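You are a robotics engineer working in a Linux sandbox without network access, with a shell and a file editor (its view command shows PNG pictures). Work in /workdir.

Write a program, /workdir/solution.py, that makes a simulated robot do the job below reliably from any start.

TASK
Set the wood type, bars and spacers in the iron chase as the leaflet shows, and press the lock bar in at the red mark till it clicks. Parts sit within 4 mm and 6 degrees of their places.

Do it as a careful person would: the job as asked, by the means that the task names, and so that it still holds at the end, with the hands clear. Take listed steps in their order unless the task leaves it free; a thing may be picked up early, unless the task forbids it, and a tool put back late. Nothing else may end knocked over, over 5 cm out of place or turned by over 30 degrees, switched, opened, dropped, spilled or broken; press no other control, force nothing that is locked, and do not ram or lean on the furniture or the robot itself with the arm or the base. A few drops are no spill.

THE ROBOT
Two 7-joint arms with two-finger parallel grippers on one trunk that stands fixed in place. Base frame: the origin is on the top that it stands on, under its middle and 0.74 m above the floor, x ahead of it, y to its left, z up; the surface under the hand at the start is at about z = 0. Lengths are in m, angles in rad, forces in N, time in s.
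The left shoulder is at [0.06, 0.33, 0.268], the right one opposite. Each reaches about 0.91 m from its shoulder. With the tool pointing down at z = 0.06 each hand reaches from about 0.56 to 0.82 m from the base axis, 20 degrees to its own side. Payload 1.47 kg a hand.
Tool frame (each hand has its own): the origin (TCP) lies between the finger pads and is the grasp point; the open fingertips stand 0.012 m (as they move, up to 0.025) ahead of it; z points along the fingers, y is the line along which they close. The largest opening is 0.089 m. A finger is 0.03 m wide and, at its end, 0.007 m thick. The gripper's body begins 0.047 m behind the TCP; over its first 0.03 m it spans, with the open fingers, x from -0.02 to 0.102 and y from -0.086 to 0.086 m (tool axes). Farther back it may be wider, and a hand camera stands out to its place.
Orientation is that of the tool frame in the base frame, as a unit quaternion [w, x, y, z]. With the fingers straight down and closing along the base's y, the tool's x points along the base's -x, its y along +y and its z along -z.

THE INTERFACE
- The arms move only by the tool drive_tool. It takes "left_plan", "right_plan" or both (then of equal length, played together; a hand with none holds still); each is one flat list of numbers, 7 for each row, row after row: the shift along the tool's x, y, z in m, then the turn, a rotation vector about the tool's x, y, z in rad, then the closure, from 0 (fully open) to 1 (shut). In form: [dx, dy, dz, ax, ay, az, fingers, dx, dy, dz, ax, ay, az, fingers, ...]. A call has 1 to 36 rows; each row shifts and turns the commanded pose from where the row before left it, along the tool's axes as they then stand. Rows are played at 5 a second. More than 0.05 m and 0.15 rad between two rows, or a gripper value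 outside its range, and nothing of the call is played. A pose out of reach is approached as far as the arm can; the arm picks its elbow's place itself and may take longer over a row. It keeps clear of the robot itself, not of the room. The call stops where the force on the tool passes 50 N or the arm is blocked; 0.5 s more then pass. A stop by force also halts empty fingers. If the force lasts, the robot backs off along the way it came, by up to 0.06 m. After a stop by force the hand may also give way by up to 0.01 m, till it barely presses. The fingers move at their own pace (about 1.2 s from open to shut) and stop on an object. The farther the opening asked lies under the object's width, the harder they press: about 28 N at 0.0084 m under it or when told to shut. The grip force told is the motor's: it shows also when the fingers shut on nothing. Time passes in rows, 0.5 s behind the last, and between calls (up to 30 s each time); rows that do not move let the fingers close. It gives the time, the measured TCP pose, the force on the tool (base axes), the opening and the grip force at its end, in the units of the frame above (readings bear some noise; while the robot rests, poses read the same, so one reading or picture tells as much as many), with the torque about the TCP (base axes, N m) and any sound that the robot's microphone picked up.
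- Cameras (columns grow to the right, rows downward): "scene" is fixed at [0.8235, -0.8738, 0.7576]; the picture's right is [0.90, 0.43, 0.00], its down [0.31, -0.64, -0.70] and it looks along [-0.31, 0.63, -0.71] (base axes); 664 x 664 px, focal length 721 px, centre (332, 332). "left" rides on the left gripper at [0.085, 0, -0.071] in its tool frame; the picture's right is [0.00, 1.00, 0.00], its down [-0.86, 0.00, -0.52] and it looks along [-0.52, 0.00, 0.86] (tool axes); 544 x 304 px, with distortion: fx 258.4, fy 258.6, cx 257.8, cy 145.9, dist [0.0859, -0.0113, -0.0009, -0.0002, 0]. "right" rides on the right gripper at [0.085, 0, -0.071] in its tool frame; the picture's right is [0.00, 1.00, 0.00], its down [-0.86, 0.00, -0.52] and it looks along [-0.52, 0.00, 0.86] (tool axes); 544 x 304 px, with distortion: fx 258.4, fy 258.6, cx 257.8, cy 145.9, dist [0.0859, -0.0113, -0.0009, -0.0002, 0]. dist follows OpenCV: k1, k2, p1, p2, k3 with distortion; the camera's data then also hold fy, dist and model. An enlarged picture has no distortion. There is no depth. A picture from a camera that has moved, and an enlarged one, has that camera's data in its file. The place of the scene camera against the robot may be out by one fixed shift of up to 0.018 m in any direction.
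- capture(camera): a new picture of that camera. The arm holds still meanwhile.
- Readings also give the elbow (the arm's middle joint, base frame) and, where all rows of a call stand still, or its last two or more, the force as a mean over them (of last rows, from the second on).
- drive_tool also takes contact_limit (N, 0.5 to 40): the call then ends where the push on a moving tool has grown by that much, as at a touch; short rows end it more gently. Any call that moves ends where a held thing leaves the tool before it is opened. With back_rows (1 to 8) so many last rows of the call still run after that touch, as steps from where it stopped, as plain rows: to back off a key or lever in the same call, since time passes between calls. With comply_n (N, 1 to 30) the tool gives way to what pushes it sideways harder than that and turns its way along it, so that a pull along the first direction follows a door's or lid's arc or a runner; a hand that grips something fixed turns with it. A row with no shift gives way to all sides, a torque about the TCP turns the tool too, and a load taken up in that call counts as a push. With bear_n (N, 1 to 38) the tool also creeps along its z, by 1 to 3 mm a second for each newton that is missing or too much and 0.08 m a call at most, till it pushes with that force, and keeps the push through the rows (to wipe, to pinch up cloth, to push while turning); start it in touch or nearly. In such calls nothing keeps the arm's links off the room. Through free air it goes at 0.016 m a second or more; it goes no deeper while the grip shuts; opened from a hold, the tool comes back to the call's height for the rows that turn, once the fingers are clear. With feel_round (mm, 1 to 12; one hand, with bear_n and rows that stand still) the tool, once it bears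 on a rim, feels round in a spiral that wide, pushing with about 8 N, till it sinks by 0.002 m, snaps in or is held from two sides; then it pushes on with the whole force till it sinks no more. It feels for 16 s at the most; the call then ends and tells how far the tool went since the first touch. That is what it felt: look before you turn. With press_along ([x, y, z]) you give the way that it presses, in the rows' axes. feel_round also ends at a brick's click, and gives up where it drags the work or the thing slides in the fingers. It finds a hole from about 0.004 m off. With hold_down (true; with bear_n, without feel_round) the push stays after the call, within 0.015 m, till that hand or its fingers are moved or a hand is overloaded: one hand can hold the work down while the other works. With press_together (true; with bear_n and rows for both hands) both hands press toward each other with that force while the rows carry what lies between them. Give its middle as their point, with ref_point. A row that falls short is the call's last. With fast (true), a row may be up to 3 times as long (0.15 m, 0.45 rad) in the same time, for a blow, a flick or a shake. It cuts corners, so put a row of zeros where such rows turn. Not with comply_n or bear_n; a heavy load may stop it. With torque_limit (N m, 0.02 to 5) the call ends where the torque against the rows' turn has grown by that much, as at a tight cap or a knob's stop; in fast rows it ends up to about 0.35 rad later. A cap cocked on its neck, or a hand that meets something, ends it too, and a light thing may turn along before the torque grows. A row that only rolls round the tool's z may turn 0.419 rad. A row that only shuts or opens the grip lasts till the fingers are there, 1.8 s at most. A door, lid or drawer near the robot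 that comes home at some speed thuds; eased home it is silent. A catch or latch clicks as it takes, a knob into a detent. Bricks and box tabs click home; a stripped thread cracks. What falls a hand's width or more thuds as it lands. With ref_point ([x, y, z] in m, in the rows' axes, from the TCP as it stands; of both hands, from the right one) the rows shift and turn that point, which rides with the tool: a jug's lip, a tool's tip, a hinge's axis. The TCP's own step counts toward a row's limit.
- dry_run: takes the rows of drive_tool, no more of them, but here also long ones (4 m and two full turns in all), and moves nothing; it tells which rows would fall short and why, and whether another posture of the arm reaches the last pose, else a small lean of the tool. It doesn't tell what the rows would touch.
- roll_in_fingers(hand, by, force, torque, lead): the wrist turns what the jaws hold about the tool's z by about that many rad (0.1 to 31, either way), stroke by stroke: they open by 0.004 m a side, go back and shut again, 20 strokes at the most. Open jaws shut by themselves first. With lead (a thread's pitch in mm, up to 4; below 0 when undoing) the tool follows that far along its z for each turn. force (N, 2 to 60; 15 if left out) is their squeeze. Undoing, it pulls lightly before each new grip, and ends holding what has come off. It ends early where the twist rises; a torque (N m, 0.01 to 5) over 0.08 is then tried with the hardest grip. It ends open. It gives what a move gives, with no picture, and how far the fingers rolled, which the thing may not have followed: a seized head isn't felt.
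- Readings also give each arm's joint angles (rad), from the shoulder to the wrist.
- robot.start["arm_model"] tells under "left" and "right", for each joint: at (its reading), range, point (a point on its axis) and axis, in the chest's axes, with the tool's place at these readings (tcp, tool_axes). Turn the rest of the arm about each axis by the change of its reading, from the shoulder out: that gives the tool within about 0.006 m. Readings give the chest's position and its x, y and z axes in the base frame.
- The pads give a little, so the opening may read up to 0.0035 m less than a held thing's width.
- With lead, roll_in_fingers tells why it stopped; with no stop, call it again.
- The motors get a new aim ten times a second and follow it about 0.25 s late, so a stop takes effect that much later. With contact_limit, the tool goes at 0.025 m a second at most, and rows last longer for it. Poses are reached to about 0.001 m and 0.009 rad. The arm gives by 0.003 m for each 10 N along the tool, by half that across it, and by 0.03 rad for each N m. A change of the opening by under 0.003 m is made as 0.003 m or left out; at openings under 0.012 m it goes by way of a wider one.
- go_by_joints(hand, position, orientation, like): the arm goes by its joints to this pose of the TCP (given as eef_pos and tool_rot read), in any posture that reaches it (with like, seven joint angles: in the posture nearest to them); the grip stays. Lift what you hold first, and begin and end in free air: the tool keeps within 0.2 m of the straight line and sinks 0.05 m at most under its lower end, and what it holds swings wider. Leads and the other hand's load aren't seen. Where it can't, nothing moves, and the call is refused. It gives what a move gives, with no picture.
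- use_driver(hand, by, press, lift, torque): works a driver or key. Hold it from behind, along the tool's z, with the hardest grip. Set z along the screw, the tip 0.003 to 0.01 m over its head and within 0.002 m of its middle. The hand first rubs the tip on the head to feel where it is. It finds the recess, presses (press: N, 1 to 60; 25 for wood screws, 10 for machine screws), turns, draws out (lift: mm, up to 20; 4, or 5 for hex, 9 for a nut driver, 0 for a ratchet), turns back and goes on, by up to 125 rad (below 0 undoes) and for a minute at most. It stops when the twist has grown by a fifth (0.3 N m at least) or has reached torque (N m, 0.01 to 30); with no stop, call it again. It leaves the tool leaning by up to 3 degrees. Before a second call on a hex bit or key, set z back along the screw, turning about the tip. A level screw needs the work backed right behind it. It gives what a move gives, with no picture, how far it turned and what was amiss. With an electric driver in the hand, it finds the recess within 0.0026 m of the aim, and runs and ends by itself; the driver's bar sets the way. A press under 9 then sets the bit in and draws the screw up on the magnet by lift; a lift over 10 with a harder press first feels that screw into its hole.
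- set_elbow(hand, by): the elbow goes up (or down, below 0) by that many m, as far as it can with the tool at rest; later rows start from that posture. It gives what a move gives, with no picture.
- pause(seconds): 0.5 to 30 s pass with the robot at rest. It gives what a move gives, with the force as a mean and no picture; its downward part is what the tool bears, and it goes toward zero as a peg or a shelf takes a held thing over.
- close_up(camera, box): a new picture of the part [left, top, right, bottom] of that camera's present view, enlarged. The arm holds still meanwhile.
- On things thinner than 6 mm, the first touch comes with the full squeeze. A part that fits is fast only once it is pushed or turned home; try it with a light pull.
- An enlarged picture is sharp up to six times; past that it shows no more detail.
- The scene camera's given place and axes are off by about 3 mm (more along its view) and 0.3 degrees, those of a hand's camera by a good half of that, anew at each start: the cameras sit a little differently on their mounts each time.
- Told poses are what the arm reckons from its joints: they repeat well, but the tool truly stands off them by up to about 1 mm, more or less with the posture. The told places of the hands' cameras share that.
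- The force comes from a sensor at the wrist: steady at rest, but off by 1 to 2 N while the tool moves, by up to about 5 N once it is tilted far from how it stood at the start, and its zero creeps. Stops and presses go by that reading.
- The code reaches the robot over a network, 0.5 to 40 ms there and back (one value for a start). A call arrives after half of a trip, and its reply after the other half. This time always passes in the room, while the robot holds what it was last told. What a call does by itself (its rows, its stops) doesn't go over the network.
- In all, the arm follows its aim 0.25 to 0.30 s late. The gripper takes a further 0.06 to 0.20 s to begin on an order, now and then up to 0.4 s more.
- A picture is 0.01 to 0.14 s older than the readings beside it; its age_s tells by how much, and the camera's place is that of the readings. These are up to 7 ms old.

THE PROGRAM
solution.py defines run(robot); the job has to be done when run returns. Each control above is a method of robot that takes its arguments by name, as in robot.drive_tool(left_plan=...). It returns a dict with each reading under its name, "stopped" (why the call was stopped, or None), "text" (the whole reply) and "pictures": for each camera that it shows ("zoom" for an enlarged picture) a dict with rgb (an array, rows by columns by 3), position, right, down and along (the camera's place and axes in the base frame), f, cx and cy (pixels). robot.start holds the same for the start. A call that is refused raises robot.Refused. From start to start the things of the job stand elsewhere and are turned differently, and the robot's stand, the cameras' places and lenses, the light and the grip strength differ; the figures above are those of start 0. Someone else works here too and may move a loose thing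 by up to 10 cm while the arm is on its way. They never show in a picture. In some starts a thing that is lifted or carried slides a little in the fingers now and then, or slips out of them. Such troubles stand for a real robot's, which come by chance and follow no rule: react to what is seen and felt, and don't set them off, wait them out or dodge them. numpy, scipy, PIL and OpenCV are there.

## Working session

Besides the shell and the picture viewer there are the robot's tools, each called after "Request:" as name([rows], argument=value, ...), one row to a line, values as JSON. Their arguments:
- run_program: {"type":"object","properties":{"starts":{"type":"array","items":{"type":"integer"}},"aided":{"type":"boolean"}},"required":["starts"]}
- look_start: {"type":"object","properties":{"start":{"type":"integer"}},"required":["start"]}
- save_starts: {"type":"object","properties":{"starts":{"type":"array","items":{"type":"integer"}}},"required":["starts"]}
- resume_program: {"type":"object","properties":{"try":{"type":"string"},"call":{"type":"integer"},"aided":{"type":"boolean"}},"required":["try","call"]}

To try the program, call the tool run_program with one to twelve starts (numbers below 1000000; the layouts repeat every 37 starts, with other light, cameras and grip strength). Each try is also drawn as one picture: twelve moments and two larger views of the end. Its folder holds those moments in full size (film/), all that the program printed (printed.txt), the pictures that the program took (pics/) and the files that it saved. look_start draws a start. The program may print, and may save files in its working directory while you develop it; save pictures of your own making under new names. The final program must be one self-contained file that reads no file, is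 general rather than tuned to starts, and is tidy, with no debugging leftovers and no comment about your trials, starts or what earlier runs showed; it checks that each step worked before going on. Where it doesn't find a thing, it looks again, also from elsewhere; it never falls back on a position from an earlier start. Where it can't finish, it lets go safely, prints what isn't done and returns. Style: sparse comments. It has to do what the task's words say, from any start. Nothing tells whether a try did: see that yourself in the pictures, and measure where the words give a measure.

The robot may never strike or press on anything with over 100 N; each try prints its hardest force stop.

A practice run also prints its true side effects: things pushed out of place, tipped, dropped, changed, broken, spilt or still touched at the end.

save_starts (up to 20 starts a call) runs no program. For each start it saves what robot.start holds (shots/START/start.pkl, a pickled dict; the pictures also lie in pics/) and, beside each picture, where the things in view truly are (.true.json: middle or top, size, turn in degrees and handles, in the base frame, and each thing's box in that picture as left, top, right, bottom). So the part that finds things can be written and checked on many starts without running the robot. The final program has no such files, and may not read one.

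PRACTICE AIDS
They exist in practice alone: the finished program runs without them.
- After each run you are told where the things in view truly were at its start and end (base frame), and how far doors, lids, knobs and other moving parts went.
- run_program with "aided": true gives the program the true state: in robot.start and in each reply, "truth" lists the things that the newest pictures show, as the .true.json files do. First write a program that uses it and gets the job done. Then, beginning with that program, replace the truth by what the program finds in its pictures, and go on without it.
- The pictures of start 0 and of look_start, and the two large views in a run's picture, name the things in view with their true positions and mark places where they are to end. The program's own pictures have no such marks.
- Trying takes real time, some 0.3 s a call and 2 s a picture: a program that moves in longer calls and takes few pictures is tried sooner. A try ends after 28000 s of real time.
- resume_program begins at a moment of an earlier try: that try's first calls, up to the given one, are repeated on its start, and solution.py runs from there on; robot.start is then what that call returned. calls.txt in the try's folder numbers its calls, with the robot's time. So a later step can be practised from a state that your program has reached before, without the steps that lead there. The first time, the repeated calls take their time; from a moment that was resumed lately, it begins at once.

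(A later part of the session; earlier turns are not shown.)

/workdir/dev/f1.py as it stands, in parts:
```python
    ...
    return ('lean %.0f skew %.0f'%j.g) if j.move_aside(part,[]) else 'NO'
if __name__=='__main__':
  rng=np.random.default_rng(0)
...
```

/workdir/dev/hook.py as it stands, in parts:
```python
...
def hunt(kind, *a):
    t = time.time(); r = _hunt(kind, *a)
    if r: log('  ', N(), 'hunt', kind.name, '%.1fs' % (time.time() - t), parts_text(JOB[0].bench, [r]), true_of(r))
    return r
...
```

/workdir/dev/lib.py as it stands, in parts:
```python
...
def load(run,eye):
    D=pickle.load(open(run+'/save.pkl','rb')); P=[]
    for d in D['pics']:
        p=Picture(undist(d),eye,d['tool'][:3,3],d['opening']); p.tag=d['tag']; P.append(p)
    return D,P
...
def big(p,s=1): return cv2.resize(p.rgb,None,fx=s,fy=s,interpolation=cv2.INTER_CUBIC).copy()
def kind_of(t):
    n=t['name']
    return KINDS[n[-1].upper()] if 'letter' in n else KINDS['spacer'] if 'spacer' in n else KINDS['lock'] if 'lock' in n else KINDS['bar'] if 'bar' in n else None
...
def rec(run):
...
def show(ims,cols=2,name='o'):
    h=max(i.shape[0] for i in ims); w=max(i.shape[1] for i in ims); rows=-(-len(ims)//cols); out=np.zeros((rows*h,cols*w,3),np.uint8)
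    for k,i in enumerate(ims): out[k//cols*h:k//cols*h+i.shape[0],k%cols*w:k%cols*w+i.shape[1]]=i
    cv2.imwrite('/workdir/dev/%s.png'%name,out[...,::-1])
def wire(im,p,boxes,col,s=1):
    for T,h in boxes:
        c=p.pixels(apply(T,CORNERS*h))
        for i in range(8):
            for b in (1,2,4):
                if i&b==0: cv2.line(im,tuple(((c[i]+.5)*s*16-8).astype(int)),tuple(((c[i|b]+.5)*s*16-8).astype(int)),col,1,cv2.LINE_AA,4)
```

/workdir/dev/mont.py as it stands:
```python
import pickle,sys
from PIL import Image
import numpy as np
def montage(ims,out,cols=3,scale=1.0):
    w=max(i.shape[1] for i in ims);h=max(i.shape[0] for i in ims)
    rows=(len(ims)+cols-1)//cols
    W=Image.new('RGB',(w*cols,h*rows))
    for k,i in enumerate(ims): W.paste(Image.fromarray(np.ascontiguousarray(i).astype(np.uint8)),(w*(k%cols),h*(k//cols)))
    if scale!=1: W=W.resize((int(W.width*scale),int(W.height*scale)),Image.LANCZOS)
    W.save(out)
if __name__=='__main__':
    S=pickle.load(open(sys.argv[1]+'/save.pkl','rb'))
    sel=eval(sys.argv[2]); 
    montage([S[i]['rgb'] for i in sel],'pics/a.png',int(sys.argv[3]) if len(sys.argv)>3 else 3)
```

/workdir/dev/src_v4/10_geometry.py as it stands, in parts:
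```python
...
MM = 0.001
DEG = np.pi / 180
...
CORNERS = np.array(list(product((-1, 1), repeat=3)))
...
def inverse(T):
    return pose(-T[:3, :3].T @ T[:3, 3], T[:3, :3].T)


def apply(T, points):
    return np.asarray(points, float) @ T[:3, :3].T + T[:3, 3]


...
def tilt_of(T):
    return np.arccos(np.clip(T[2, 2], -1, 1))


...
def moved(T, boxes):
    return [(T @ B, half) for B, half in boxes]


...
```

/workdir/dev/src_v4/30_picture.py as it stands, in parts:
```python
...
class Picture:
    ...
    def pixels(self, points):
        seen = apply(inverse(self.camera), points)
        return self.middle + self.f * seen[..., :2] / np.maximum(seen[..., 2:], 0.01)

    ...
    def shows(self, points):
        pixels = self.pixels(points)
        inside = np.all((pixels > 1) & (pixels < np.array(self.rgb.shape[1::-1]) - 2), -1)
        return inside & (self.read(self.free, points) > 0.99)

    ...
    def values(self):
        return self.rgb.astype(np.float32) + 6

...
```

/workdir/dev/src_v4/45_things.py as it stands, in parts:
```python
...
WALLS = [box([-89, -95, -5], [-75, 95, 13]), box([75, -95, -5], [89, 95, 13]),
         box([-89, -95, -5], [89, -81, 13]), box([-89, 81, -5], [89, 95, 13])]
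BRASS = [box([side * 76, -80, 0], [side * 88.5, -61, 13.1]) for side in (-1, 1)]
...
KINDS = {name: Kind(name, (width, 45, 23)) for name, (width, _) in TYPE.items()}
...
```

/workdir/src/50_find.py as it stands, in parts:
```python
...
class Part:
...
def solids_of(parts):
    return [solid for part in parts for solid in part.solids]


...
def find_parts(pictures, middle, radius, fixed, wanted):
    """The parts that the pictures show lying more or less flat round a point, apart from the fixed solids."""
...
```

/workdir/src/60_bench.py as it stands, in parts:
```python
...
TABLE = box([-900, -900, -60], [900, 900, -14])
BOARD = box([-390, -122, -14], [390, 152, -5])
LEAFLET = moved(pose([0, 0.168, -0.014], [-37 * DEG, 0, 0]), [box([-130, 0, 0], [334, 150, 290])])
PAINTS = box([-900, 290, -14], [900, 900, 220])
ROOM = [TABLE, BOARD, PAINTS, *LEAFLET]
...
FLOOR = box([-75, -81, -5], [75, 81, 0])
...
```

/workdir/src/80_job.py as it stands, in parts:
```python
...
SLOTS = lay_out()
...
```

```bash
cd /workdir/runs; grep -n 'CHAOS d' 027_start39/log.txt; sed -n '/#4[0-9][0-9]/,$p' 027_start39/log.txt | grep -v '^      #' | cut -c1-170 | head -70
```

```text
38:   CHAOS drop N row 7 at [  25.2 -158.5   63.7]
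44:   CHAOS drop N row 13 at [-33.7  27.8  65. ]
84:   CHAOS drop bar row 1 at [-171.3  -28.9   61.4]
90:   CHAOS drop bar row 5 at [-55.5 -11.6  62.5]
110:   CHAOS drop O row 0 at [  51.1 -247.7   84.9]
136:   CHAOS drop O row 9 at [-54.3 -34.3  84.7]
187:   CHAOS drop O row 7 at [-31.8 -50.1  73.2]
   #401 picked O open 63 width 45.0 read 44.7 lean 0 TRUE-EST [ 0.5 -0.1  0.4] yaw 0 tilt 0
   CHAOS drop O row 0 at [  51.1 -247.7   84.9]
   #403 lower TROUBLE the hand was stopped on its way
#409 round [  51.2 -247.8    0.1] 8 U(-348,54,7 t0 0.79) lock(230,-88,6 t0 0.75) D(248,108,7 t0 0.79) T(159,31,6 t0 0.79) S(-160,108,7 t0 0.78) I(-292,-5,7 t180 0.67) bar
#409 recovered
#413 t=734 SLOT 8 O(48,-243,-2 t0 0.77) loose 8 TRUE-EST [0.3 0.5 0.4] yaw 0 tilt 0
   #419 picked O open 63 width 45.0 read 44.7 lean 0 TRUE-EST [0.4 0.7 0.4] yaw 0 tilt 0
   #421 held [0. 0. 0.] [0. 0. 0.] 0.65 TRUE-EST [0.8 0.1 0.4] yaw -0 tilt 0
   #423 lower TROUBLE the O met something in the chase
   #428 released [ 150.6 -184.2   -2.6] [-0.1  0.1 -0. ]
   #428 staged [ 150.  -185.    -2.5] [0. 0. 0.]
   #432 inspect 8/8 ba(0.0,1.5,-0.1|0.78) TRUE-EST [0.8 0.1 0.3] yaw 0 tilt 0 
#432 recovered
#436 t=770 SLOT 8 O(150,-183,-2 t0 0.83) loose 8 TRUE-EST [ 0.7 -0.6  0.4] yaw -0 tilt 0
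   #442 picked O open 63 width 45.0 read 44.7 lean 0 TRUE-EST [ 0.9 -0.3  0.4] yaw -0 tilt 0
   #444 held [0. 0. 0.] [0. 0. 0.] 0.69 TRUE-EST [ 0.8 -0.5 -0.4] yaw -0 tilt 0
   #446 lower TROUBLE the O met something in the chase
   #451 released [ 151.2 -185.4   -2.6] [-0.1 -0.  -0.4]
   #451 staged [ 150.  -185.    -2.5] [0. 0. 0.]
   #455 inspect 8/8 ba(-0.1,1.4,-0.1|0.76) TRUE-EST [ 1.  -0.1  0.3] yaw 0 tilt 0 
#455 recovered
#459 t=804 SLOT 8 O(151,-185,-2 t0 0.82) loose 8 TRUE-EST [ 0.3 -0.5  0.4] yaw 0 tilt 0
   #465 picked O open 63 width 45.0 read 44.7 lean 0 TRUE-EST [ 0.5 -0.3  0.4] yaw 0 tilt 0
   CHAOS drop O row 9 at [-54.3 -34.3  84.7]
   #467 lower TROUBLE the hand was stopped on its way
#472 round [-54.2 -34.3   0.1] 6 U(-348,54,7 t0 0.79) lock(230,-88,6 t0 0.75) D(248,108,7 t0 0.79) T(159,31,6 t0 0.79) I(-292,-5,7 t180 0.67) S(-160,108,6 t0 0.77)
   #476 inspect 8/8 ba(-0.2,1.4,-0.1|0.70) TRUE-EST [0.9 0.2 0.3] yaw 0 tilt 0 
#476 recovered
   #481 hunt O 4.0s O(-7,-15,13 t177 0.76) TRUE-EST [1.6 1.3 7.1] yaw -2 tilt 150
#481 round [-0.5 -0.2 30.1] 8 U(-348,54,7 t0 0.79) lock(230,-88,6 t0 0.75) D(248,108,7 t0 0.79) T(159,31,6 t0 0.79) I(-292,-5,7 t180 0.67) S(-160,108,6 t0 0.77) bar(-131,
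   #485 hunt O 4.0s O(-7,-15,13 t179 0.80) TRUE-EST [1.7 1.  6.5] yaw -2 tilt 150
#485 t=852 SLOT 8 O(-7,-15,13 t179 0.80) loose 8 TRUE-EST [1.7 1.  6.5] yaw -2 tilt 150
   #487 pick TROUBLE the O is no longer where it was
   #492 hunt O 5.6s O(-7,-15,12 t177 0.81) TRUE-EST [1.9 1.1 7.6] yaw -3 tilt 150
#492 round [-7.3  7.1  0.1] 7 U(-348,54,7 t0 0.79) lock(230,-88,6 t0 0.75) D(248,108,7 t0 0.79) T(159,31,6 t0 0.79) I(-292,-5,7 t180 0.67) S(-160,108,6 t0 0.77) O(-7,-15,
   #496 inspect 8/8 ba(-0.1,1.5,-0.0|0.73) TRUE-EST [0.9 0.1 0.3] yaw 0 tilt 0 
#496 recovered
   #501 hunt O 4.8s O(-7,-15,14 t179 0.79) TRUE-EST [1.7 0.9 6.4] yaw -2 tilt 150
#501 t=889 SLOT 8 O(-7,-15,14 t179 0.79) loose 8 TRUE-EST [1.7 0.9 6.4] yaw -2 tilt 150
   #503 pick TROUBLE the O is no longer where it was
   #508 hunt O 4.8s O(-7,-15,13 t178 0.80) TRUE-EST [1.7 1.1 7.2] yaw -2 tilt 150
#508 round [-8.   7.2  0.1] 6 U(-348,54,7 t0 0.79) lock(230,-88,6 t0 0.75) D(248,108,7 t0 0.79) T(159,31,6 t0 0.79) I(-292,-5,7 t180 0.67) S(-160,108,6 t0 0.77)
   #512 inspect 8/8 ba(-0.1,1.5,-0.1|0.75) TRUE-EST [0.9 0.1 0.3] yaw 0 tilt 0 
#512 recovered
   #516 hunt O 3.3s O(-7,-15,13 t179 0.77) TRUE-EST [1.8 1.1 6.6] yaw -3 tilt 150
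#516 round [-0.7 -0.1 30.1] 7 U(-348,54,7 t0 0.79) lock(230,-88,6 t0 0.75) D(248,108,7 t0 0.79) T(159,31,6 t0 0.79) I(-292,-5,7 t180 0.67) S(-160,108,6 t0 0.77) bar(-130,
   #520 hunt O 8.2s O(-8,-15,13 t177 0.81) TRUE-EST [2.1 1.  7. ] yaw -2 tilt 150
#520 round [-0.7 -0.1  0.1] 8 U(-348,54,7 t0 0.79) lock(230,-88,6 t0 0.75) D(248,108,7 t0 0.79) T(159,31,6 t0 0.79) I(-292,-5,7 t180 0.67) S(-160,108,6 t0 0.77) bar(-128,
   #524 hunt O 4.4s O(-6,-14,19 t155 0.84) TRUE-EST [1.  0.2 1.2] yaw -0 tilt 150
#524 t=947 SLOT 8 O(-6,-14,19 t155 0.84) loose 8 TRUE-EST [1.  0.2 1.2] yaw -0 tilt 150
   #530 picked O open 54 width 45.0 read 45.5 lean 51 TRUE-EST [0.7 0.5 0.2] yaw -0 tilt 150
   #534 released [ -49.6 -245.    -0.8] [-100.6   42.1  101. ]
   #534 staged [ -50.  -245.    -0.6] [-100.8   41.8  100.8]
   #538 hunt O 4.7s O(-51,-245,-1 t90 0.81) TRUE-EST [ 0.8  0.1 -0.5] yaw -26 tilt 90
#538 t=981 SLOT 8 O(-51,-245,-1 t90 0.81) loose 8 TRUE-EST [ 0.8  0.1 -0.5] yaw -26 tilt 90
   #544 picked O open 63 width 45.0 read 44.7 lean 36 TRUE-EST [ 1.1 -0.5 -0.5] yaw -29 tilt 90
   #549 released [  51.  -185.2   -2.2] [  0.2   0.  -89.9]
   #549 staged [  50.  -185.    -2.5] [ -0.  -0. -90.]
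#553 t=1017 SLOT 8 O(50,-185,-2 t0 0.84) loose 8 TRUE-EST [ 0.2 -0.3  0.4] yaw 0 tilt 0
   #559 picked O open 63 width 45.0 read 44.7 lean 0 TRUE-EST [ 0.4 -0.6  0.4] yaw 0 tilt 0
   #561 held [0. 0. 0.] [0. 0. 0.] 0.69 TRUE-EST [ 1.  -0.2  0.3] yaw 0 tilt 0
   #563 lower TROUBLE the O met something in the chase
   #568 released [ 151.7 -185.3   -2.6] [-0.1 -0.1 -0.2]
   #568 staged [ 150.  -185.    -2.5] [0. 0. 0.]
   #572 inspect 8/8 ba(-0.1,1.5,-0.1|0.76) TRUE-EST [ 0.9 -0.   0.3] yaw 0 tilt 0 
#572 recovered
#576 t=1052 SLOT 8 O(151,-185,-2 t0 0.82) loose 8 TRUE-EST [ 1.2 -0.2  0.4] yaw 0 tilt 0
   #582 picked O open 63 width 45.0 read 44.7 lean 0 TRUE-EST [ 1.5 -0.1  0.4] yaw 0 tilt 0
   CHAOS drop O row 7 at [-31.8 -50.1  73.2]
   #584 lower TROUBLE the hand was stopped on its way
```

```bash
cd /workdir/runs; sed -n '/#2[5-9][0-9]/,$p' 027_start53/log.txt | grep -v '^      #' | cut -c1-170 | head -75
```

```text
   #250 released [ 251.  -244.5   -2.3] [  -0.1    0.2 -179.9]
   #250 staged [ 250.  -245.    -2.5] [  0.   0. 180.]
#254 t=463 SLOT 5 O(251,-245,-2 t0 0.82) loose 11 TRUE-EST [-0.2  1.   0.1] yaw -0 tilt 0
   #260 picked O open 63 width 45.0 read 44.9 lean 0 TRUE-EST [0.4 1.1 0.1] yaw -0 tilt 0
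   CHAOS drop O row 12 at [46.5 27.4 63.6]
   #262 lower TROUBLE the hand was stopped on its way
   #267 hunt O 9.1s O(42,-10,13 t90 0.52) TRUE-EST [ 1.2 -0.3 -0.9] yaw -23 tilt 90
#267 round [46.3 27.4  0. ] 11 bar(-207,-115,4 t0 0.76) spacer(228,31,3 t0 0.84) D(231,99,7 t0 0.80) O(343,141,7 t0 0.81) lock(230,-88,6 t0 0.71) T(139,14,7 t0 0.76) U(-4
   #271 inspect 5/5 P(-1.0,-0.1,0.1|0.94) TRUE-EST [ 0.1 -0.2  0. ] yaw -0 tilt 0 
#271 recovered
#275 t=501 SLOT 5 O(343,141,7 t0 0.77) loose 11 TRUE-EST [-0.1  0.6  0.1] yaw 0 tilt 0
   #281 picked O open 53 width 26.8 read 27.1 lean 15 TRUE-EST [0.3 0.1 0.1] yaw 0 tilt 0
   #285 released [ 149.9 -244.8   -2.4] [ -0.    0.1 -90.1]
   #285 staged [ 150.  -245.    -2.5] [ -0.  -0. -90.]
#289 t=535 SLOT 5 O(150,-245,-2 t0 0.84) loose 11 TRUE-EST [-0.1 -0.1  0.1] yaw -0 tilt 0
   #295 picked O open 63 width 45.0 read 44.9 lean 0 TRUE-EST [-0.2 -0.3  0.1] yaw -0 tilt 0
   CHAOS drop O row 10 at [ 60.7 -14.4  73.8]
   #297 lower TROUBLE the hand was stopped on its way
   #302 hunt O 12.9s O(42,-10,13 t90 0.52) TRUE-EST [ 1.6 -0.2 -0.9] yaw -30 tilt 90
#302 round [ 60.7 -14.4   0. ] 10 bar(-207,-115,4 t0 0.76) spacer(228,31,3 t0 0.84) D(231,99,7 t0 0.80) lock(230,-88,6 t0 0.71) U(-416,48,-1 t90 0.83) bar(-230,-37,4 t0 0
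   #307 inspect 5/5 P(-1.1,-0.0,0.1|0.95) TRUE-EST [ 0.  -0.1  0. ] yaw -0 tilt 0 
#307 recovered
   #312 hunt O 3.6s O(51,-9,18 t57 0.66) TRUE-EST [-7.2 -0.6 -5.8] yaw -31 tilt 90
#312 t=583 SLOT 5 O(51,-9,18 t57 0.66) loose 10 TRUE-EST [-7.2 -0.6 -5.8] yaw -31 tilt 90
   #314 pick TROUBLE the O is no longer where it was
   #319 hunt O 8.6s O(42,-10,13 t90 0.48) TRUE-EST [ 1.  -0.4 -0.9] yaw -30 tilt 90
#319 round [ 52.4 -10.6   0.1] 9 bar(-207,-115,4 t0 0.76) D(231,99,7 t0 0.80) lock(230,-88,6 t0 0.71) U(-416,48,-1 t90 0.83) bar(-230,-37,4 t0 0.88) I(-348,-5,7 t0 0.84) 
   #323 inspect 5/5 P(-1.1,-0.1,0.1|0.92) TRUE-EST [0.1 0.1 0. ] yaw -0 tilt 0 
#323 recovered
   #327 hunt O 3.2s O(50,-10,18 t58 0.65) TRUE-EST [-7.  -0.3 -5.2] yaw -31 tilt 90
#327 t=633 SLOT 5 O(50,-10,18 t58 0.65) loose 10 TRUE-EST [-7.  -0.3 -5.2] yaw -31 tilt 90
   #329 pick TROUBLE the O is no longer where it was
   #335 hunt O 9.7s O(42,-10,13 t90 0.52) TRUE-EST [ 1.4  0.  -0.9] yaw -30 tilt 90
#335 round [ 56.8 -11.1   0.1] 8 bar(-207,-115,4 t0 0.76) D(231,99,7 t0 0.80) lock(230,-88,6 t0 0.71) U(-416,48,-1 t90 0.83) bar(-230,-37,4 t0 0.88) I(-348,-5,7 t0 0.84) 
   #339 inspect 5/5 P(-1.0,0.0,0.1|0.95) TRUE-EST [ 0.  -0.3  0. ] yaw -0 tilt 0 
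#339 recovered
   #343 hunt O 5.4s O(45,-9,16 t101 0.71) TRUE-EST [-1.5 -0.5 -3.1] yaw -19 tilt 90
#343 round [-0.1  0.1 30.1] 9 bar(-207,-115,4 t0 0.76) D(231,99,7 t0 0.80) lock(230,-88,6 t0 0.71) U(-416,48,-1 t90 0.83) bar(-230,-37,4 t0 0.88) I(-348,-5,7 t0 0.84) S(-
   #347 hunt O 5.6s O(42,-10,16 t95 0.72) TRUE-EST [ 1.  -0.1 -3.4] yaw -26 tilt 90
#347 t=701 SLOT 5 O(78,-68,25 t0 0.73) loose 10 TRUE-EST [-0.6 -0.2  1. ] yaw -1 tilt 0
   #353 picked O open 63 width 45.0 read 44.9 lean 0 TRUE-EST [ 0.2 -0.4  1. ] yaw -0 tilt 0
   #355 held [0. 0. 0.] [0. 0. 0.] 0.66 TRUE-EST [-0.1  0.1  0.2] yaw -0 tilt 0
   #357 lower TROUBLE the O met something in the chase
   #362 released [ 250.7 -244.5   -3.4] [-0.1 -0.  -0. ]
   #362 staged [ 250.  -245.    -2.5] [0. 0. 0.]
   #366 inspect 5/5 P(-1.0,-0.2,0.0|0.93) TRUE-EST [ 0.1 -0.  -0. ] yaw 0 tilt 0 
#366 recovered
#370 t=745 SLOT 5 O(250,-244,-2 t0 0.80) loose 10 TRUE-EST [0.4 0.3 0.1] yaw -0 tilt 0
   #376 picked O open 63 width 45.0 read 44.9 lean 0 TRUE-EST [0.5 0.2 0.1] yaw 0 tilt 0
   CHAOS drop O row 13 at [45.8 29.1 64.7]
   #378 lower TROUBLE the hand was stopped on its way
   #383 hunt O 16.3s O(42,-8,13 t90 0.45) TRUE-EST [ 1.1 -0.4 -0.9] yaw -1 tilt 90
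#383 round [45.8 29.   0.1] 9 bar(-207,-115,4 t0 0.76) D(231,99,7 t0 0.80) lock(230,-88,6 t0 0.71) U(-416,48,-1 t90 0.83) bar(-230,-37,4 t0 0.88) I(-348,-5,7 t0 0.84) S(-
   #387 inspect 5/5 P(-1.0,-0.2,0.1|0.93) TRUE-EST [ 0.1  0.  -0. ] yaw -0 tilt 0 
#387 recovered
#391 round [-0.1 -0.  30.1] 9 bar(-207,-115,4 t0 0.76) D(231,99,7 t0 0.80) lock(230,-88,6 t0 0.71) U(-416,48,-1 t90 0.83) bar(-230,-37,4 t0 0.88) I(-348,-5,7 t0 0.84) S(-
   #395 hunt O 15.3s O(48,19,12 t180 0.48) TRUE-EST [ 2.8 13.8 11. ] yaw 4 tilt 90
#395 round [-0.1 -0.   0.1] 10 bar(-207,-115,4 t0 0.76) D(231,99,7 t0 0.80) lock(230,-88,6 t0 0.71) U(-416,48,-1 t90 0.83) bar(-230,-37,4 t0 0.88) I(-348,-5,7 t0 0.84) S(
   #403 hunt O 13.3s O(-418,48,-1 t90 0.71) TRUE-EST [461.8 -56.9  13.2] yaw -71 tilt 90
#403 round [-170.   15.    0.] 9 bar(-207,-115,4 t0 0.76) D(231,99,7 t0 0.80) lock(230,-88,6 t0 0.71) bar(-230,-37,4 t0 0.88) T(139,13,7 t0 0.82) spacer(229,31,3 t0 0.88)
   #407 hunt O 5.2s O(-415,49,-1 t90 0.77) TRUE-EST [458.8 -57.6  13.2] yaw 57 tilt 90
#407 t=860 SLOT 5 O(-415,49,-1 t90 0.77) loose 9 TRUE-EST [458.8 -57.6  13.2] yaw 57 tilt 90
   #413 picked O open 63 width 45.0 read 48.4 lean 36 TRUE-EST [458.6 -57.2  13.2] yaw 75 tilt 90
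   #417 released [  49.6 -245.     2.3] [ -0.3   0.2 135.1]
   #417 staged [  50.  -245.    -2.5] [  0.   0. 135.]
#426 round [-0.1 -0.   0.1] 9 D(231,99,7 t0 0.80) lock(230,-88,6 t0 0.71) bar(-230,-37,4 t0 0.88) S(-129,109,7 t0 0.77) bar(-244,-20,3 t0 0.47) I(-347,-5,7 t0 0.71) U(48,
#430 round [-0.1 -0.  30.1] 9 D(231,99,7 t0 0.80) lock(230,-88,6 t0 0.71) bar(-230,-37,4 t0 0.88) S(-129,109,7 t0 0.77) bar(-244,-20,3 t0 0.47) I(-347,-5,7 t0 0.71) U(48,
#434 round [170.  15.   0.] 9 lock(230,-88,6 t0 0.71) bar(-230,-37,4 t0 0.88) S(-129,109,7 t0 0.77) bar(-244,-20,3 t0 0.47) I(-347,-5,7 t0 0.71) U(48,-247,-2 t0 0.80) D(2
#438 round [320.  15.   0.] 9 lock(230,-88,6 t0 0.71) bar(-230,-37,4 t0 0.88) S(-129,109,7 t0 0.77) bar(-244,-20,3 t0 0.47) I(-347,-5,7 t0 0.71) U(48,-247,-2 t0 0.80) D(2
#442 round [-170.   15.    0.] 9 lock(230,-88,6 t0 0.71) bar(-230,-37,4 t0 0.88) U(48,-247,-2 t0 0.80) D(230,99,7 t0 0.68) T(138,13,7 t0 0.85) spacer(228,31,3 t98 0.86) b
#447 round [-320.   15.    0.] 9 lock(230,-88,6 t0 0.71) bar(-230,-37,4 t0 0.88) U(48,-247,-2 t0 0.80) D(230,99,7 t0 0.68) T(138,13,7 t0 0.85) spacer(228,31,3 t98 0.86) b
   #452 hunt O 6.7s O(42,-8,13 t90 0.47) TRUE-EST [ 1.8 -1.  -0.9] yaw 21 tilt 90
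#452 round [ 100. -200.    0.] 9 lock(230,-88,6 t0 0.71) bar(-230,-37,4 t0 0.88) D(230,99,7 t0 0.68) T(138,13,7 t0 0.85) spacer(228,31,3 t98 0.86) bar(-207,-115,3 t0 0.76
#456 round [-100. -200.    0.] 9 lock(230,-88,6 t0 0.71) bar(-230,-37,4 t0 0.88) D(230,99,7 t0 0.68) T(138,13,7 t0 0.85) spacer(228,31,3 t98 0.86) bar(-207,-115,3 t0 0.76
#460 round [ 300. -170.    0.] 9 lock(230,-88,6 t0 0.71) bar(-230,-37,4 t0 0.88) D(230,99,7 t0 0.68) T(138,13,7 t0 0.85) spacer(228,31,3 t98 0.86) bar(-207,-115,3 t0 0.76
```

```bash
cd /workdir/dev; cat k3.py k4.py k5.py; ls /workdir/runs | tr '\n' ' '; nproc; free -g | head -2; df -h /workdir | tail -1
```

```text
from lib import *
import lib,multiprocessing as mp,os
cases=[('017_start13',185,222,' e'),('017_start18',535,570,' i'),('017_start14',508,560,' u'),('017_start19',434,490,' i')]
if not os.path.exists('k3.pkl'):
  out=[]
  for run,a,b,name in cases:
    R,P,S,D=rec(run)
    tr=[t for i,(n,k,r) in R.items() if a-4<=i<=b for t in r.get('truth') or [] if t['name'].endswith(name)][-1]
    C=S[min(S)]['room']; c=np.array(tr['centre'])
    for L in D['looks']:
        if not a<=L['n']<=b: continue
        pics=[P[i] for i in sorted(P) if i<=L['n']][-L['count']:] if L['count'] else []
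        if not any(p.shows(c[None])[0] for p in pics): continue
        fixed=moved(L['room'],ROOM)+moved(L['chase'],[FLOOR,*WALLS]); parts=[Part(SLOTS[i].kind,T) for i,T in L['set']]
        target=L['target']; middle=np.r_[target[:2],max(L['chase'][2,3]+15*MM,target[2]+8*MM)]
        found=find_parts(pics,middle,L['distance'],fixed+solids_of(parts),lambda x:apply(inverse(C),x)[...,1]<0.2)
        parts+=[p for p in found if np.linalg.norm(p.place-c)>0.02 and p.score>0.6]
        for p in pics: p.__dict__.pop('layers',0); p.__dict__.pop('values',0)
        out.append((run,L['n'],tr,C,pics,fixed,[(p.kind.name,p.T) for p in parts]))
  pickle.dump(out,open('k3.pkl','wb'))
out=pickle.load(open('k3.pkl','rb'))
def go(k):
    run,n,tr,C,pics,fixed,parts=out[k]; parts=[Part(KINDS[a],T) for a,T in parts]; kind=kind_of(tr); c=np.array(tr['centre'])
    def txt(p): return '%s d=%s tilt %3.0f az %4.0f sc %.2f'%(p.kind.name,np.round(C[:3,:3].T@(p.place-c)*1e3),tilt_of(p.T)/DEG,np.arctan2(p.T[1,2],p.T[0,2])/DEG,p.score)
    cs=[Comparison(p,kind.material,fixed[:-5],fixed[-5:],parts) for p in pics]
    mine=[p for s,p in sorted([s for x in cs for s in x.surprises()],key=lambda s:-s[0]) if np.linalg.norm(p-c)<0.05]
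    s='%s %d t%d '%(run[4:],n,tr['tilt'])
    for lib.FULL in (0,1):
        sc,ar,T=best_pose(kind,mine[0],cs,fixed+solids_of(parts)); fx=fixed+solids_of(parts); Q=[settle(kind,T@f,pics,fx,(2,1.5,1)) for f in (np.eye(4),pose([0,0,-3*MM],np.pi*Y_AXIS))]; Q=[resting(q,pics[0],pics,fx,[]) or q for q in Q]; q=max(Q,key=lambda q:q.score)
        s+='| %3.0f/%3.0f t%3.0f %s'%(sc,ar,tilt_of(T)/DEG,txt(q))+' (%.2f %.2f)'%(Q[0].score,Q[1].score)
    return s
with mp.Pool(2) as p: print('\n'.join(p.map(go,[k for k in range(len(out)) if out[k][1] not in (203,216,521,542,546,550,558)])))
from lib import *
out=pickle.load(open('k3.pkl','rb'))
for run,n,tr,C,pics,fixed,parts in out:
    if n in (570,467,207):
        c=np.array(tr['centre']); d=np.mean([p.origin for p in pics],0)-c; print(n,np.arctan2(d[1],d[0])/DEG,np.arccos(unit(d)[2])/DEG)
R,P,S,D=rec('017_start9'); j=job_at(D,762); C=j.bench.chase
p=P[[i for i in sorted(P) if i<=762][-1]]
x,y=np.meshgrid(np.arange(-95,95,0.5),np.arange(-100,-40,0.5)); a=p.read(p.layers['amber'],apply(C,np.dstack([x,y,x*0+13])*MM))
l,n=ndimage.label(a>0.5)
for s in ndimage.find_objects(l):
    if x[s].size>200: print(x[s].min(),x[s].max(),y[s].min(),y[s].max())
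# replay whole looks: k5.py RUN FROM TO
from lib import *
import lib
run,a,b_=sys.argv[1],int(sys.argv[2]),int(sys.argv[3])
R,P,S,D=rec(run); j=job_at(D,a); b=j.bench; b.surveyed=True
TR=[(i,t) for i,(n,k,r) in R.items() for t in r.get('truth') or []]
def txt(p,n):
    c=[t for i,t in TR if abs(i-n)<4 and kind_of(t) is p.kind]; t=min(c,key=lambda t:np.linalg.norm(t['centre']-p.place)) if c else None
    return '%s%s t%.0f %.2f'%(p.kind.name,np.round(apply(inverse(b.room),p.place)*1e3).astype(int),tilt_of(p.T)/DEG,p.score)+(' err %.0f t%d'%(np.linalg.norm(t['centre']-p.place)*1e3,t['tilt']) if t else ' ?')
_h=lib.hunt; _b=Search.best
def bp(s):
    r=_b(s); print('      seed',np.round(apply(inverse(b.room),s.point)*1e3),'merit %.0f'%s.merit_of(r)); return r
def h(kind,*x):
    t=time.time(); r=_h(kind,*x); print('    hunt',kind.name,'%.1fs'%(time.time()-t),txt(r,L['n']) if r else None); return r
lib.hunt=h; Search.best=bp
ims=[]
for L in D['looks']:
    if not a<=L['n']<=b_: continue
    pics=[P[i] for i in sorted(P) if i<=L['n']][-L['count']:] if L['count'] else []
    b.chase=L['chase']; b.set={SLOTS[i]:Part(SLOTS[i].kind,T) for i,T in L['set']}; b.two_views=lambda *x:pics
    if len(sys.argv)>4: b.loose=[p for p in b.loose if p.kind.name!=sys.argv[4]]
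    print('look',L['n'],np.round(apply(inverse(b.room),L['target'])*1e3)); old=list(b.loose); b.look(L['target'],0,L['distance'])
    new=[p for p in b.loose if p not in old]; print('   odd',[txt(p,L['n']) for p in new if p.score<0.8 or tilt_of(p.T)>0.01],'wanting',[k.name for k in b.wanting(0.62)])
    for p in pics:
        im=big(p,1)
        for q in new: wire(im,p,q.solids,(0,255,0) if q.score>0.62 else (255,0,0))
        ims.append(im)
if ims: show(ims[:6],2)
002_start0 003_start0 004_start0 005_start0 006_start0 007_start0 008_start0 009_start1 009_start10 009_start12 009_start16 009_start17 009_start3 009_start4 009_start6 009_start7 009_start8 010_start0 011_start0 012_start0 013_start0 013_start1 014_start1 015_start0 015_start12 015_start16 015_start8 016_start10 016_start11 016_start12 016_start17 016_start3 016_start4 016_start6 016_start7 017_start13 017_start14 017_start15 017_start18 017_start19 017_start2 017_start5 017_start9 018_start0 019_start13 019_start14 019_start15 019_start18 019_start19 019_start5 020_start14 020_start15 020_start18 020_start19 020_start5 021_start19 022_start15 023_start15 024_start15 025_start15 026_start38 026_start40 026_start44 026_start47 026_start51 026_start52 027_start39 027_start41 027_start43 027_start46 027_start49 027_start53 2
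               total        used        free      shared  buff/cache   available
Mem:               3           0           3           0           0           3
/dev/vda        252G  7.2G   75G   9% /
```

```bash
cd /workdir/dev; cp -r ../src src_v5; cat > n1.py <<'E'
# collect tumbled small parts
from lib import *
import os
out=[]
for run in sorted(glob.glob('/workdir/runs/01[6-9]_*')+glob.glob('/workdir/runs/02*')):
    if not os.path.exists(run+'/rec.pkl'): continue
    R,P,S,D=rec(os.path.basename(run))
    if not S: continue
    groups={}
    for L in D.get('looks',[]):
        if L['count']!=2: continue
        pics=[P[i] for i in sorted(P) if i<=L['n']][-2:]
        seen={}
        for p in pics:
            for t in p.truth or []: seen[t['name']]=t
        for t in seen.values():
            k=kind_of(t)
            if k is None or k.long or (t.get('tilt') or 0)<8: continue
            c=np.array(t['centre'])
            if np.linalg.norm(c-L['target'])>0.12 or not all(p.shows(c+CORNERS*0.012).all() for p in pics): continue
            groups.setdefault((k.name,*np.round(c*100).astype(int),round(t['tilt']/10)),[]).append((L,pics,t,list(seen.values())))
    for key,g in groups.items():
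        g.sort(key=lambda x:np.linalg.norm(np.array(x[2]['centre'])-x[0]['target'])+x[0]['distance']*0.3)
        cases=[]
        for L,pics,t,all_ in g[:4]:
            c=np.array(t['centre']); fixed=moved(L['room'],ROOM)+moved(L['chase'],[FLOOR,*WALLS]); parts=[Part(SLOTS[i].kind,T) for i,T in L['set']]
            target=L['target']; middle=np.r_[target[:2],max(L['chase'][2,3]+15*MM,target[2]+8*MM)]
            found=find_parts(pics,middle,0.16,fixed+solids_of(parts),lambda x:apply(inverse(L['room']),x)[...,1]<0.18)
            own=[(p.kind.name,p.T,p.score) for p in found if np.linalg.norm(p.place-c)<=0.02]
            parts+=[p for p in found if np.linalg.norm(p.place-c)>0.02 and p.score>0.62]
            for p in pics:
                for a in ('layers','values','free','rays'): p.__dict__.pop(a,0)
            cases.append(dict(run=os.path.basename(run),n=L['n'],t=t,room=L['room'],chase=L['chase'],pics=pics,parts=[(p.kind.name,p.T) for p in parts],own=own,dist=L['distance']))
        print(os.path.basename(run),key[0],np.round(apply(inverse(L['room']),c)*1e3),t['tilt'],[x['n'] for x in cases],flush=True)
        out.append(cases)
    del R,P,S,D
pickle.dump(out,open('n1.pkl','wb'))
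E
timeout 570 python3 n1.py; ls -la n1.pkl
```

```text
016_start3 spacer [  51. -244.   -3.] 90 [298]
017_start13 E [-104.   63.   15.] 61 [207, 203]
017_start14 spacer [  48. -244.   -3.] 90 [323, 277, 319]
017_start14 spacer [ 151. -242.   -5.] 180 [338]
017_start14 spacer [63. 41.  9.] 180 [554, 366, 546, 542]
017_start18 N [ 123. -135.    3.] 15 [160, 152]
017_start18 E [ 26. -62.  19.] 21 [388, 374, 321]
017_start18 I [-172.   32.    2.] 90 [570, 554, 538]
017_start19 I [-144.  -40.    2.] 90 [467, 518, 551, 619]
017_start2 O [ 56. -36.  17.] 32 [370, 361]
017_start5 N [-45.  37.  28.] 66 [659, 688]
017_start9 spacer [ -52. -184.   -4.] 90 [86]
017_start9 spacer [  50. -246.   -6.] 180 [102]
017_start9 spacer [  37. -223.   -6.] 180 [118, 114]
017_start9 spacer [-65.  41.   8.] 180 [386, 245]
017_start9 O [ 32. -62.  18.] 22 [479, 493, 417, 372]
019_start13 E [-167.   69.    7.] 90 [163, 155]
020_start14 N [ 154. -245.    0.] 90 [534]
020_start14 N [ -17. -156.   -2.] 180 [619, 610]
020_start14 N [  50. -246.    9.] 90 [633]
020_start15 O [-36.  21.  22.] 90 [268, 276, 260, 252]
020_start15 N [  36. -108.   17.] 39 [299, 295]
020_start18 spacer [ -52. -183.   -3.] 90 [322]
020_start18 spacer [63. 42. 11.] 90 [784, 806, 798, 821]
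020_start19 spacer [60. 28. 11.] 90 [333, 256, 321, 269]
020_start5 D [  2. -36.  23.] 90 [530, 522]
020_start5 S [ 61. -21.  19.] 60 [682, 674]
020_start5 S [ 159. -254.   -1.] 90 [696]
021_start19 spacer [60. 28. 11.] 90 [256]
021_start19 spacer [ 150. -245.   -3.] 90 [270]
027_start41 E [-142.   90.   18.] 90 [242, 225]
027_start41 E [ -51. -185.    2.] 45 [257]
027_start41 spacer [63. 21. 11.] 90 [417, 399, 391]
027_start41 spacer [ 58. -11.  11.] 90 [431]
027_start41 spacer [ 250. -185.   -3.] 90 [451]
027_start41 spacer [ -50. -245.   -5.] 180 [470]
027_start41 spacer [ 250. -185.   -5.] 180 [555]
027_start41 spacer [62. 42.  9.] 180 [616]
027_start43 D [195.  63.   9.] 90 [584, 575]
027_start43 D [  54. -246.   -2.] 180 [598]
027_start43 D [ 150. -246.    0.] 90 [612]
027_start43 D [  3. -70.  20.] 28 [666, 658]
027_start49 E [-223.  112.   18.] 43 [186]
027_start49 E [ 132. -246.   -2.] 90 [221, 216]
027_start53 O [43. -9. 13.] 90 [327, 312, 511, 399]
027_start53 U [-415.   48.   -1.] 90 [407]
-rw-r--r-- 1 agent agent 91093087 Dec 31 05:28 n1.pkl
```

```bash
cd /workdir/dev; sed -i "s/seen\[t\['name'\]\]=t/seen[(t['name'],*np.round(np.array(t['centre'])*200))]=t/" n1.py; sed -i "s/if k is None or k.long or/if k is None or not k.letter or/" n1.py; timeout 570 python3 n1.py | wc -l
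cat > n2.py <<'E'
# evaluate hunt on tumbled letters: n2.py [filter]
from lib import *
import lib, multiprocessing as mp, os
os.environ['OMP_NUM_THREADS']='1'; cv2.setNumThreads(1)
out=pickle.load(open('n1.pkl','rb'))
cases=[c for g in out for c in g[:3] if len(sys.argv)<2 or any(a in c['run']+'_%d'%c['n'] for a in sys.argv[1:])]
def scenery(c): return {"plain": moved(c['room'], [TABLE, PAINTS, *LEAFLET]), "pale": moved(c['room'], [BOARD]), "iron": moved(c['chase'], [FLOOR, *WALLS]), "amber": moved(c['chase'], BRASS)}
def err(T,t): return np.linalg.norm(T[:3,3]-t['centre'])*1e3, abs(tilt_of(T)/DEG-t['tilt'])
def go(k):
    c=cases[k]; t=c['t']; kind=kind_of(t); t0=time.time()
    r=hunt(kind,c['pics'],scenery(c),[Part(KINDS[a],T) for a,T in c['parts']],lambda x:np.linalg.norm(x-t['centre'])<0.05)
    s='%-12s %4d %s t%3d d%.2f'%(c['run'],c['n'],kind.name,t['tilt'],c['dist'])
    e=err(r.T,t) if r else (99,99)
    ok=e[0]<2.5 and e[1]<6 and r.kind is kind
    s+=' | %s %s e%4.1f a%3.0f sc %.2f'%('ok ' if ok else 'BAD',r.kind.name,*e,r.score) if r else ' | NONE'
    s+=' | own '+' '.join('%s e%.1f a%.0f %.2f'%(a,*err(T,t),sc) for a,T,sc in c['own'])
    for p in c['pics']:
        for a in ('layers','values','free','rays'): p.__dict__.pop(a,0)
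    return s,ok,time.time()-t0,r and (r.kind.name,r.T)
if __name__=='__main__':
    with mp.Pool(2) as p: res=p.map(go,range(len(cases)),1)
    print('\n'.join(r[0] for r in res if not r[1] or len(sys.argv)>1 or os.environ.get('ALL'))); print('ok',sum(r[1] for r in res),'of',len(res),'time %.1f'%np.mean([r[2] for r in res]))
    ims=[]
    for c,r in zip(cases,res):
        if r[1] and len(sys.argv)<2: continue
        for p in c['pics'][:1]:
            q=p.pixels(np.array(c['t']['centre'])); s=3; im=big(p,s)
            if r[3]: wire(im,p,Part(KINDS[r[3][0]],r[3][1]).solids,(0,255,0),s)
            x,y=int(np.clip(q[0]*s-150,0,im.shape[1]-300)),int(np.clip(q[1]*s-130,0,im.shape[0]-260)); im=im[y:y+260,x:x+300].copy()
            cv2.putText(im,'%s %d'%(c['run'][1:].replace('start',''),c['n']),(3,14),0,0.5,(255,0,0),1); ims.append(im)
    if ims: show(ims[:16],4)
E
OMP_NUM_THREADS=1 OPENBLAS_NUM_THREADS=1 ALL=1 timeout 560 python3 n2.py
```

```text
39
016_start12   285 O t 20 d0.22 | ok  O e 0.9 a  1 sc 0.92 | own O e1.1 a6 0.90
016_start7    266 O t 20 d0.22 | ok  O e 1.7 a  0 sc 0.89 | own O e1.7 a0 0.89
017_start13   207 E t 61 d0.22 | ok  E e 0.5 a  0 sc 0.73 | own I e8.3 a47 0.48
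017_start13   203 E t 61 d0.29 | BAD E e 4.4 a111 sc 0.62 | own 
017_start15   607 O t 42 d0.22 | ok  O e 2.2 a  1 sc 0.80 | own 
017_start15   556 O t 42 d0.22 | ok  O e 1.6 a  0 sc 0.65 | own 
017_start15   548 O t 42 d0.29 | ok  O e 1.8 a  2 sc 0.75 | own 
017_start18   160 N t 15 d0.22 | ok  N e 1.1 a  1 sc 0.89 | own N e1.1 a1 0.89
017_start18   152 N t 15 d0.29 | ok  N e 1.8 a  0 sc 0.83 | own N e1.8 a0 0.83
017_start18   388 E t 21 d0.22 | ok  E e 2.2 a  2 sc 0.85 | own E e1.3 a5 0.84
017_start18   374 E t 21 d0.22 | ok  E e 1.8 a  2 sc 0.77 | own E e1.0 a3 0.75
017_start18   321 E t 21 d0.22 | ok  E e 1.7 a  1 sc 0.72 | own E e1.7 a2 0.72
017_start18   570 I t 90 d0.22 | ok  I e 1.0 a  0 sc 0.62 | own 
017_start18   554 I t 90 d0.29 | ok  I e 0.7 a  0 sc 0.66 | own 
017_start18   538 I t 90 d0.29 | ok  I e 0.9 a  0 sc 0.82 | own 
017_start19   467 I t 90 d0.22 | ok  I e 0.3 a  0 sc 0.62 | own 
017_start19   518 I t 90 d0.22 | ok  I e 0.3 a  0 sc 0.64 | own 
017_start19   551 I t 90 d0.22 | ok  I e 0.4 a  0 sc 0.77 | own 
017_start2    370 O t 32 d0.22 | ok  O e 1.2 a  0 sc 0.92 | own O e1.2 a0 0.92
017_start2    361 O t 32 d0.29 | ok  O e 1.1 a  0 sc 0.83 | own O e1.1 a0 0.83
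017_start5    659 N t 66 d0.29 | BAD N e 2.2 a 11 sc 0.48 | own 
017_start5    688 N t 66 d0.29 | NONE | own 
017_start9    479 O t 22 d0.22 | ok  O e 1.2 a  1 sc 0.85 | own O e1.1 a1 0.85
017_start9    493 O t 22 d0.22 | ok  O e 1.0 a  1 sc 0.86 | own O e1.0 a1 0.86
017_start9    417 O t 22 d0.22 | ok  O e 1.2 a  0 sc 0.72 | own O e1.6 a0 0.76
019_start13   163 E t 90 d0.22 | ok  E e 0.4 a  0 sc 0.69 | own 
019_start13   155 E t 90 d0.29 | ok  E e 0.7 a  0 sc 0.60 | own 
019_start13   554 O t 23 d0.22 | ok  O e 2.1 a  3 sc 0.75 | own O e1.6 a2 0.75
019_start13   568 O t 23 d0.22 | BAD O e 2.7 a  1 sc 0.72 | own O e2.7 a1 0.72
019_start13   546 O t 23 d0.29 | ok  O e 1.6 a  2 sc 0.70 | own O e1.4 a1 0.71
020_start14   534 N t 90 d0.22 | ok  N e 0.7 a  0 sc 0.86 | own 
020_start14   619 N t180 d0.22 | ok  N e 0.8 a  0 sc 0.54 | own 
020_start14   610 N t180 d0.29 | BAD N e 2.2 a 75 sc 0.59 | own 
020_start14   633 N t 90 d0.22 | ok  N e 1.1 a  0 sc 0.76 | own 
020_start15   268 O t 90 d0.22 | ok  O e 1.2 a  0 sc 0.65 | own 
020_start15   276 O t 90 d0.22 | ok  O e 0.7 a  0 sc 0.65 | own 
020_start15   260 O t 90 d0.22 | NONE | own 
020_start15   299 N t 39 d0.22 | ok  N e 1.7 a  2 sc 0.78 | own N e4.4 a9 0.57
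020_start15   295 N t 39 d0.29 | ok  N e 1.8 a  1 sc 0.80 | own N e3.8 a7 0.61
020_start5    530 D t 90 d0.22 | ok  D e 1.5 a  0 sc 0.81 | own 
020_start5    522 D t 90 d0.29 | ok  D e 1.5 a  0 sc 0.53 | own 
020_start5    682 S t 60 d0.22 | BAD S e 2.7 a 26 sc 0.65 | own 
020_start5    674 S t 60 d0.29 | BAD S e 4.9 a 46 sc 0.66 | own 
020_start5    696 S t 90 d0.22 | ok  S e 0.5 a  0 sc 0.88 | own 
026_start44   195 O t 20 d0.22 | ok  O e 2.1 a  1 sc 0.86 | own O e2.1 a1 0.86
027_start39   524 O t150 d0.22 | ok  O e 1.6 a  5 sc 0.84 | own 
027_start39   485 O t150 d0.22 | BAD O e 6.8 a 29 sc 0.80 | own 
027_start39   501 O t150 d0.22 | BAD O e 6.7 a 29 sc 0.79 | own 
027_start39   538 O t 90 d0.22 | ok  O e 1.0 a  0 sc 0.81 | own 
027_start39   597 O t180 d0.22 | BAD O e 1.9 a 90 sc 0.65 | own 
027_start39   612 O t180 d0.22 | BAD O e 2.0 a 90 sc 0.65 | own 
027_start39   604 O t180 d0.29 | NONE | own 
027_start41   242 E t 90 d0.22 | ok  E e 0.4 a  0 sc 0.66 | own 
027_start41   225 E t 90 d0.29 | ok  E e 0.6 a  0 sc 0.66 | own 
027_start41   257 E t 45 d0.22 | ok  E e 0.9 a  0 sc 0.92 | own E e6.3 a24 0.47
027_start43   584 D t 90 d0.22 | BAD D e 4.9 a 16 sc 0.56 | own 
027_start43   575 D t 90 d0.29 | ok  D e 0.9 a  0 sc 0.56 | own 
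027_start43   598 D t180 d0.22 | ok  D e 1.3 a  0 sc 0.74 | own 
027_start43   612 D t 90 d0.22 | ok  D e 1.0 a  0 sc 0.88 | own 
027_start43   666 D t 28 d0.22 | ok  D e 1.1 a  0 sc 0.83 | own D e1.8 a7 0.84
027_start43   658 D t 28 d0.29 | ok  D e 1.2 a  1 sc 0.79 | own D e1.7 a9 0.75
027_start46   458 O t180 d0.22 | ok  O e 1.1 a  0 sc 0.79 | own 
027_start46   450 O t180 d0.29 | ok  O e 1.7 a  0 sc 0.90 | own 
027_start46   472 O t 90 d0.22 | ok  O e 1.1 a  0 sc 0.90 | own 
027_start49   186 E t 43 d0.22 | BAD E e 3.2 a  2 sc 0.84 | own 
027_start49   221 E t 90 d0.22 | ok  E e 1.2 a  0 sc 0.86 | own 
027_start49   216 E t 90 d0.29 | ok  E e 0.9 a  0 sc 0.65 | own 
027_start49   444 O t 20 d0.22 | ok  O e 0.8 a  2 sc 0.88 | own O e0.7 a1 0.87
027_start53   327 O t 90 d0.22 | BAD O e 8.7 a 32 sc 0.65 | own 
027_start53   312 O t 90 d0.22 | BAD O e 9.3 a 33 sc 0.66 | own 
027_start53   511 O t 90 d0.22 | ok  O e 0.9 a  0 sc 0.46 | own 
027_start53   399 O t 90 d0.22 | NONE | own 
027_start53   511 O t 90 d0.22 | NONE | own 
027_start53   383 O t 90 d0.29 | BAD O e43.2 a  0 sc 0.45 | own 
027_start53   407 U t 90 d0.22 | ok  U e 1.1 a  0 sc 0.79 | own 
ok 55 of 75 time 3.7
```

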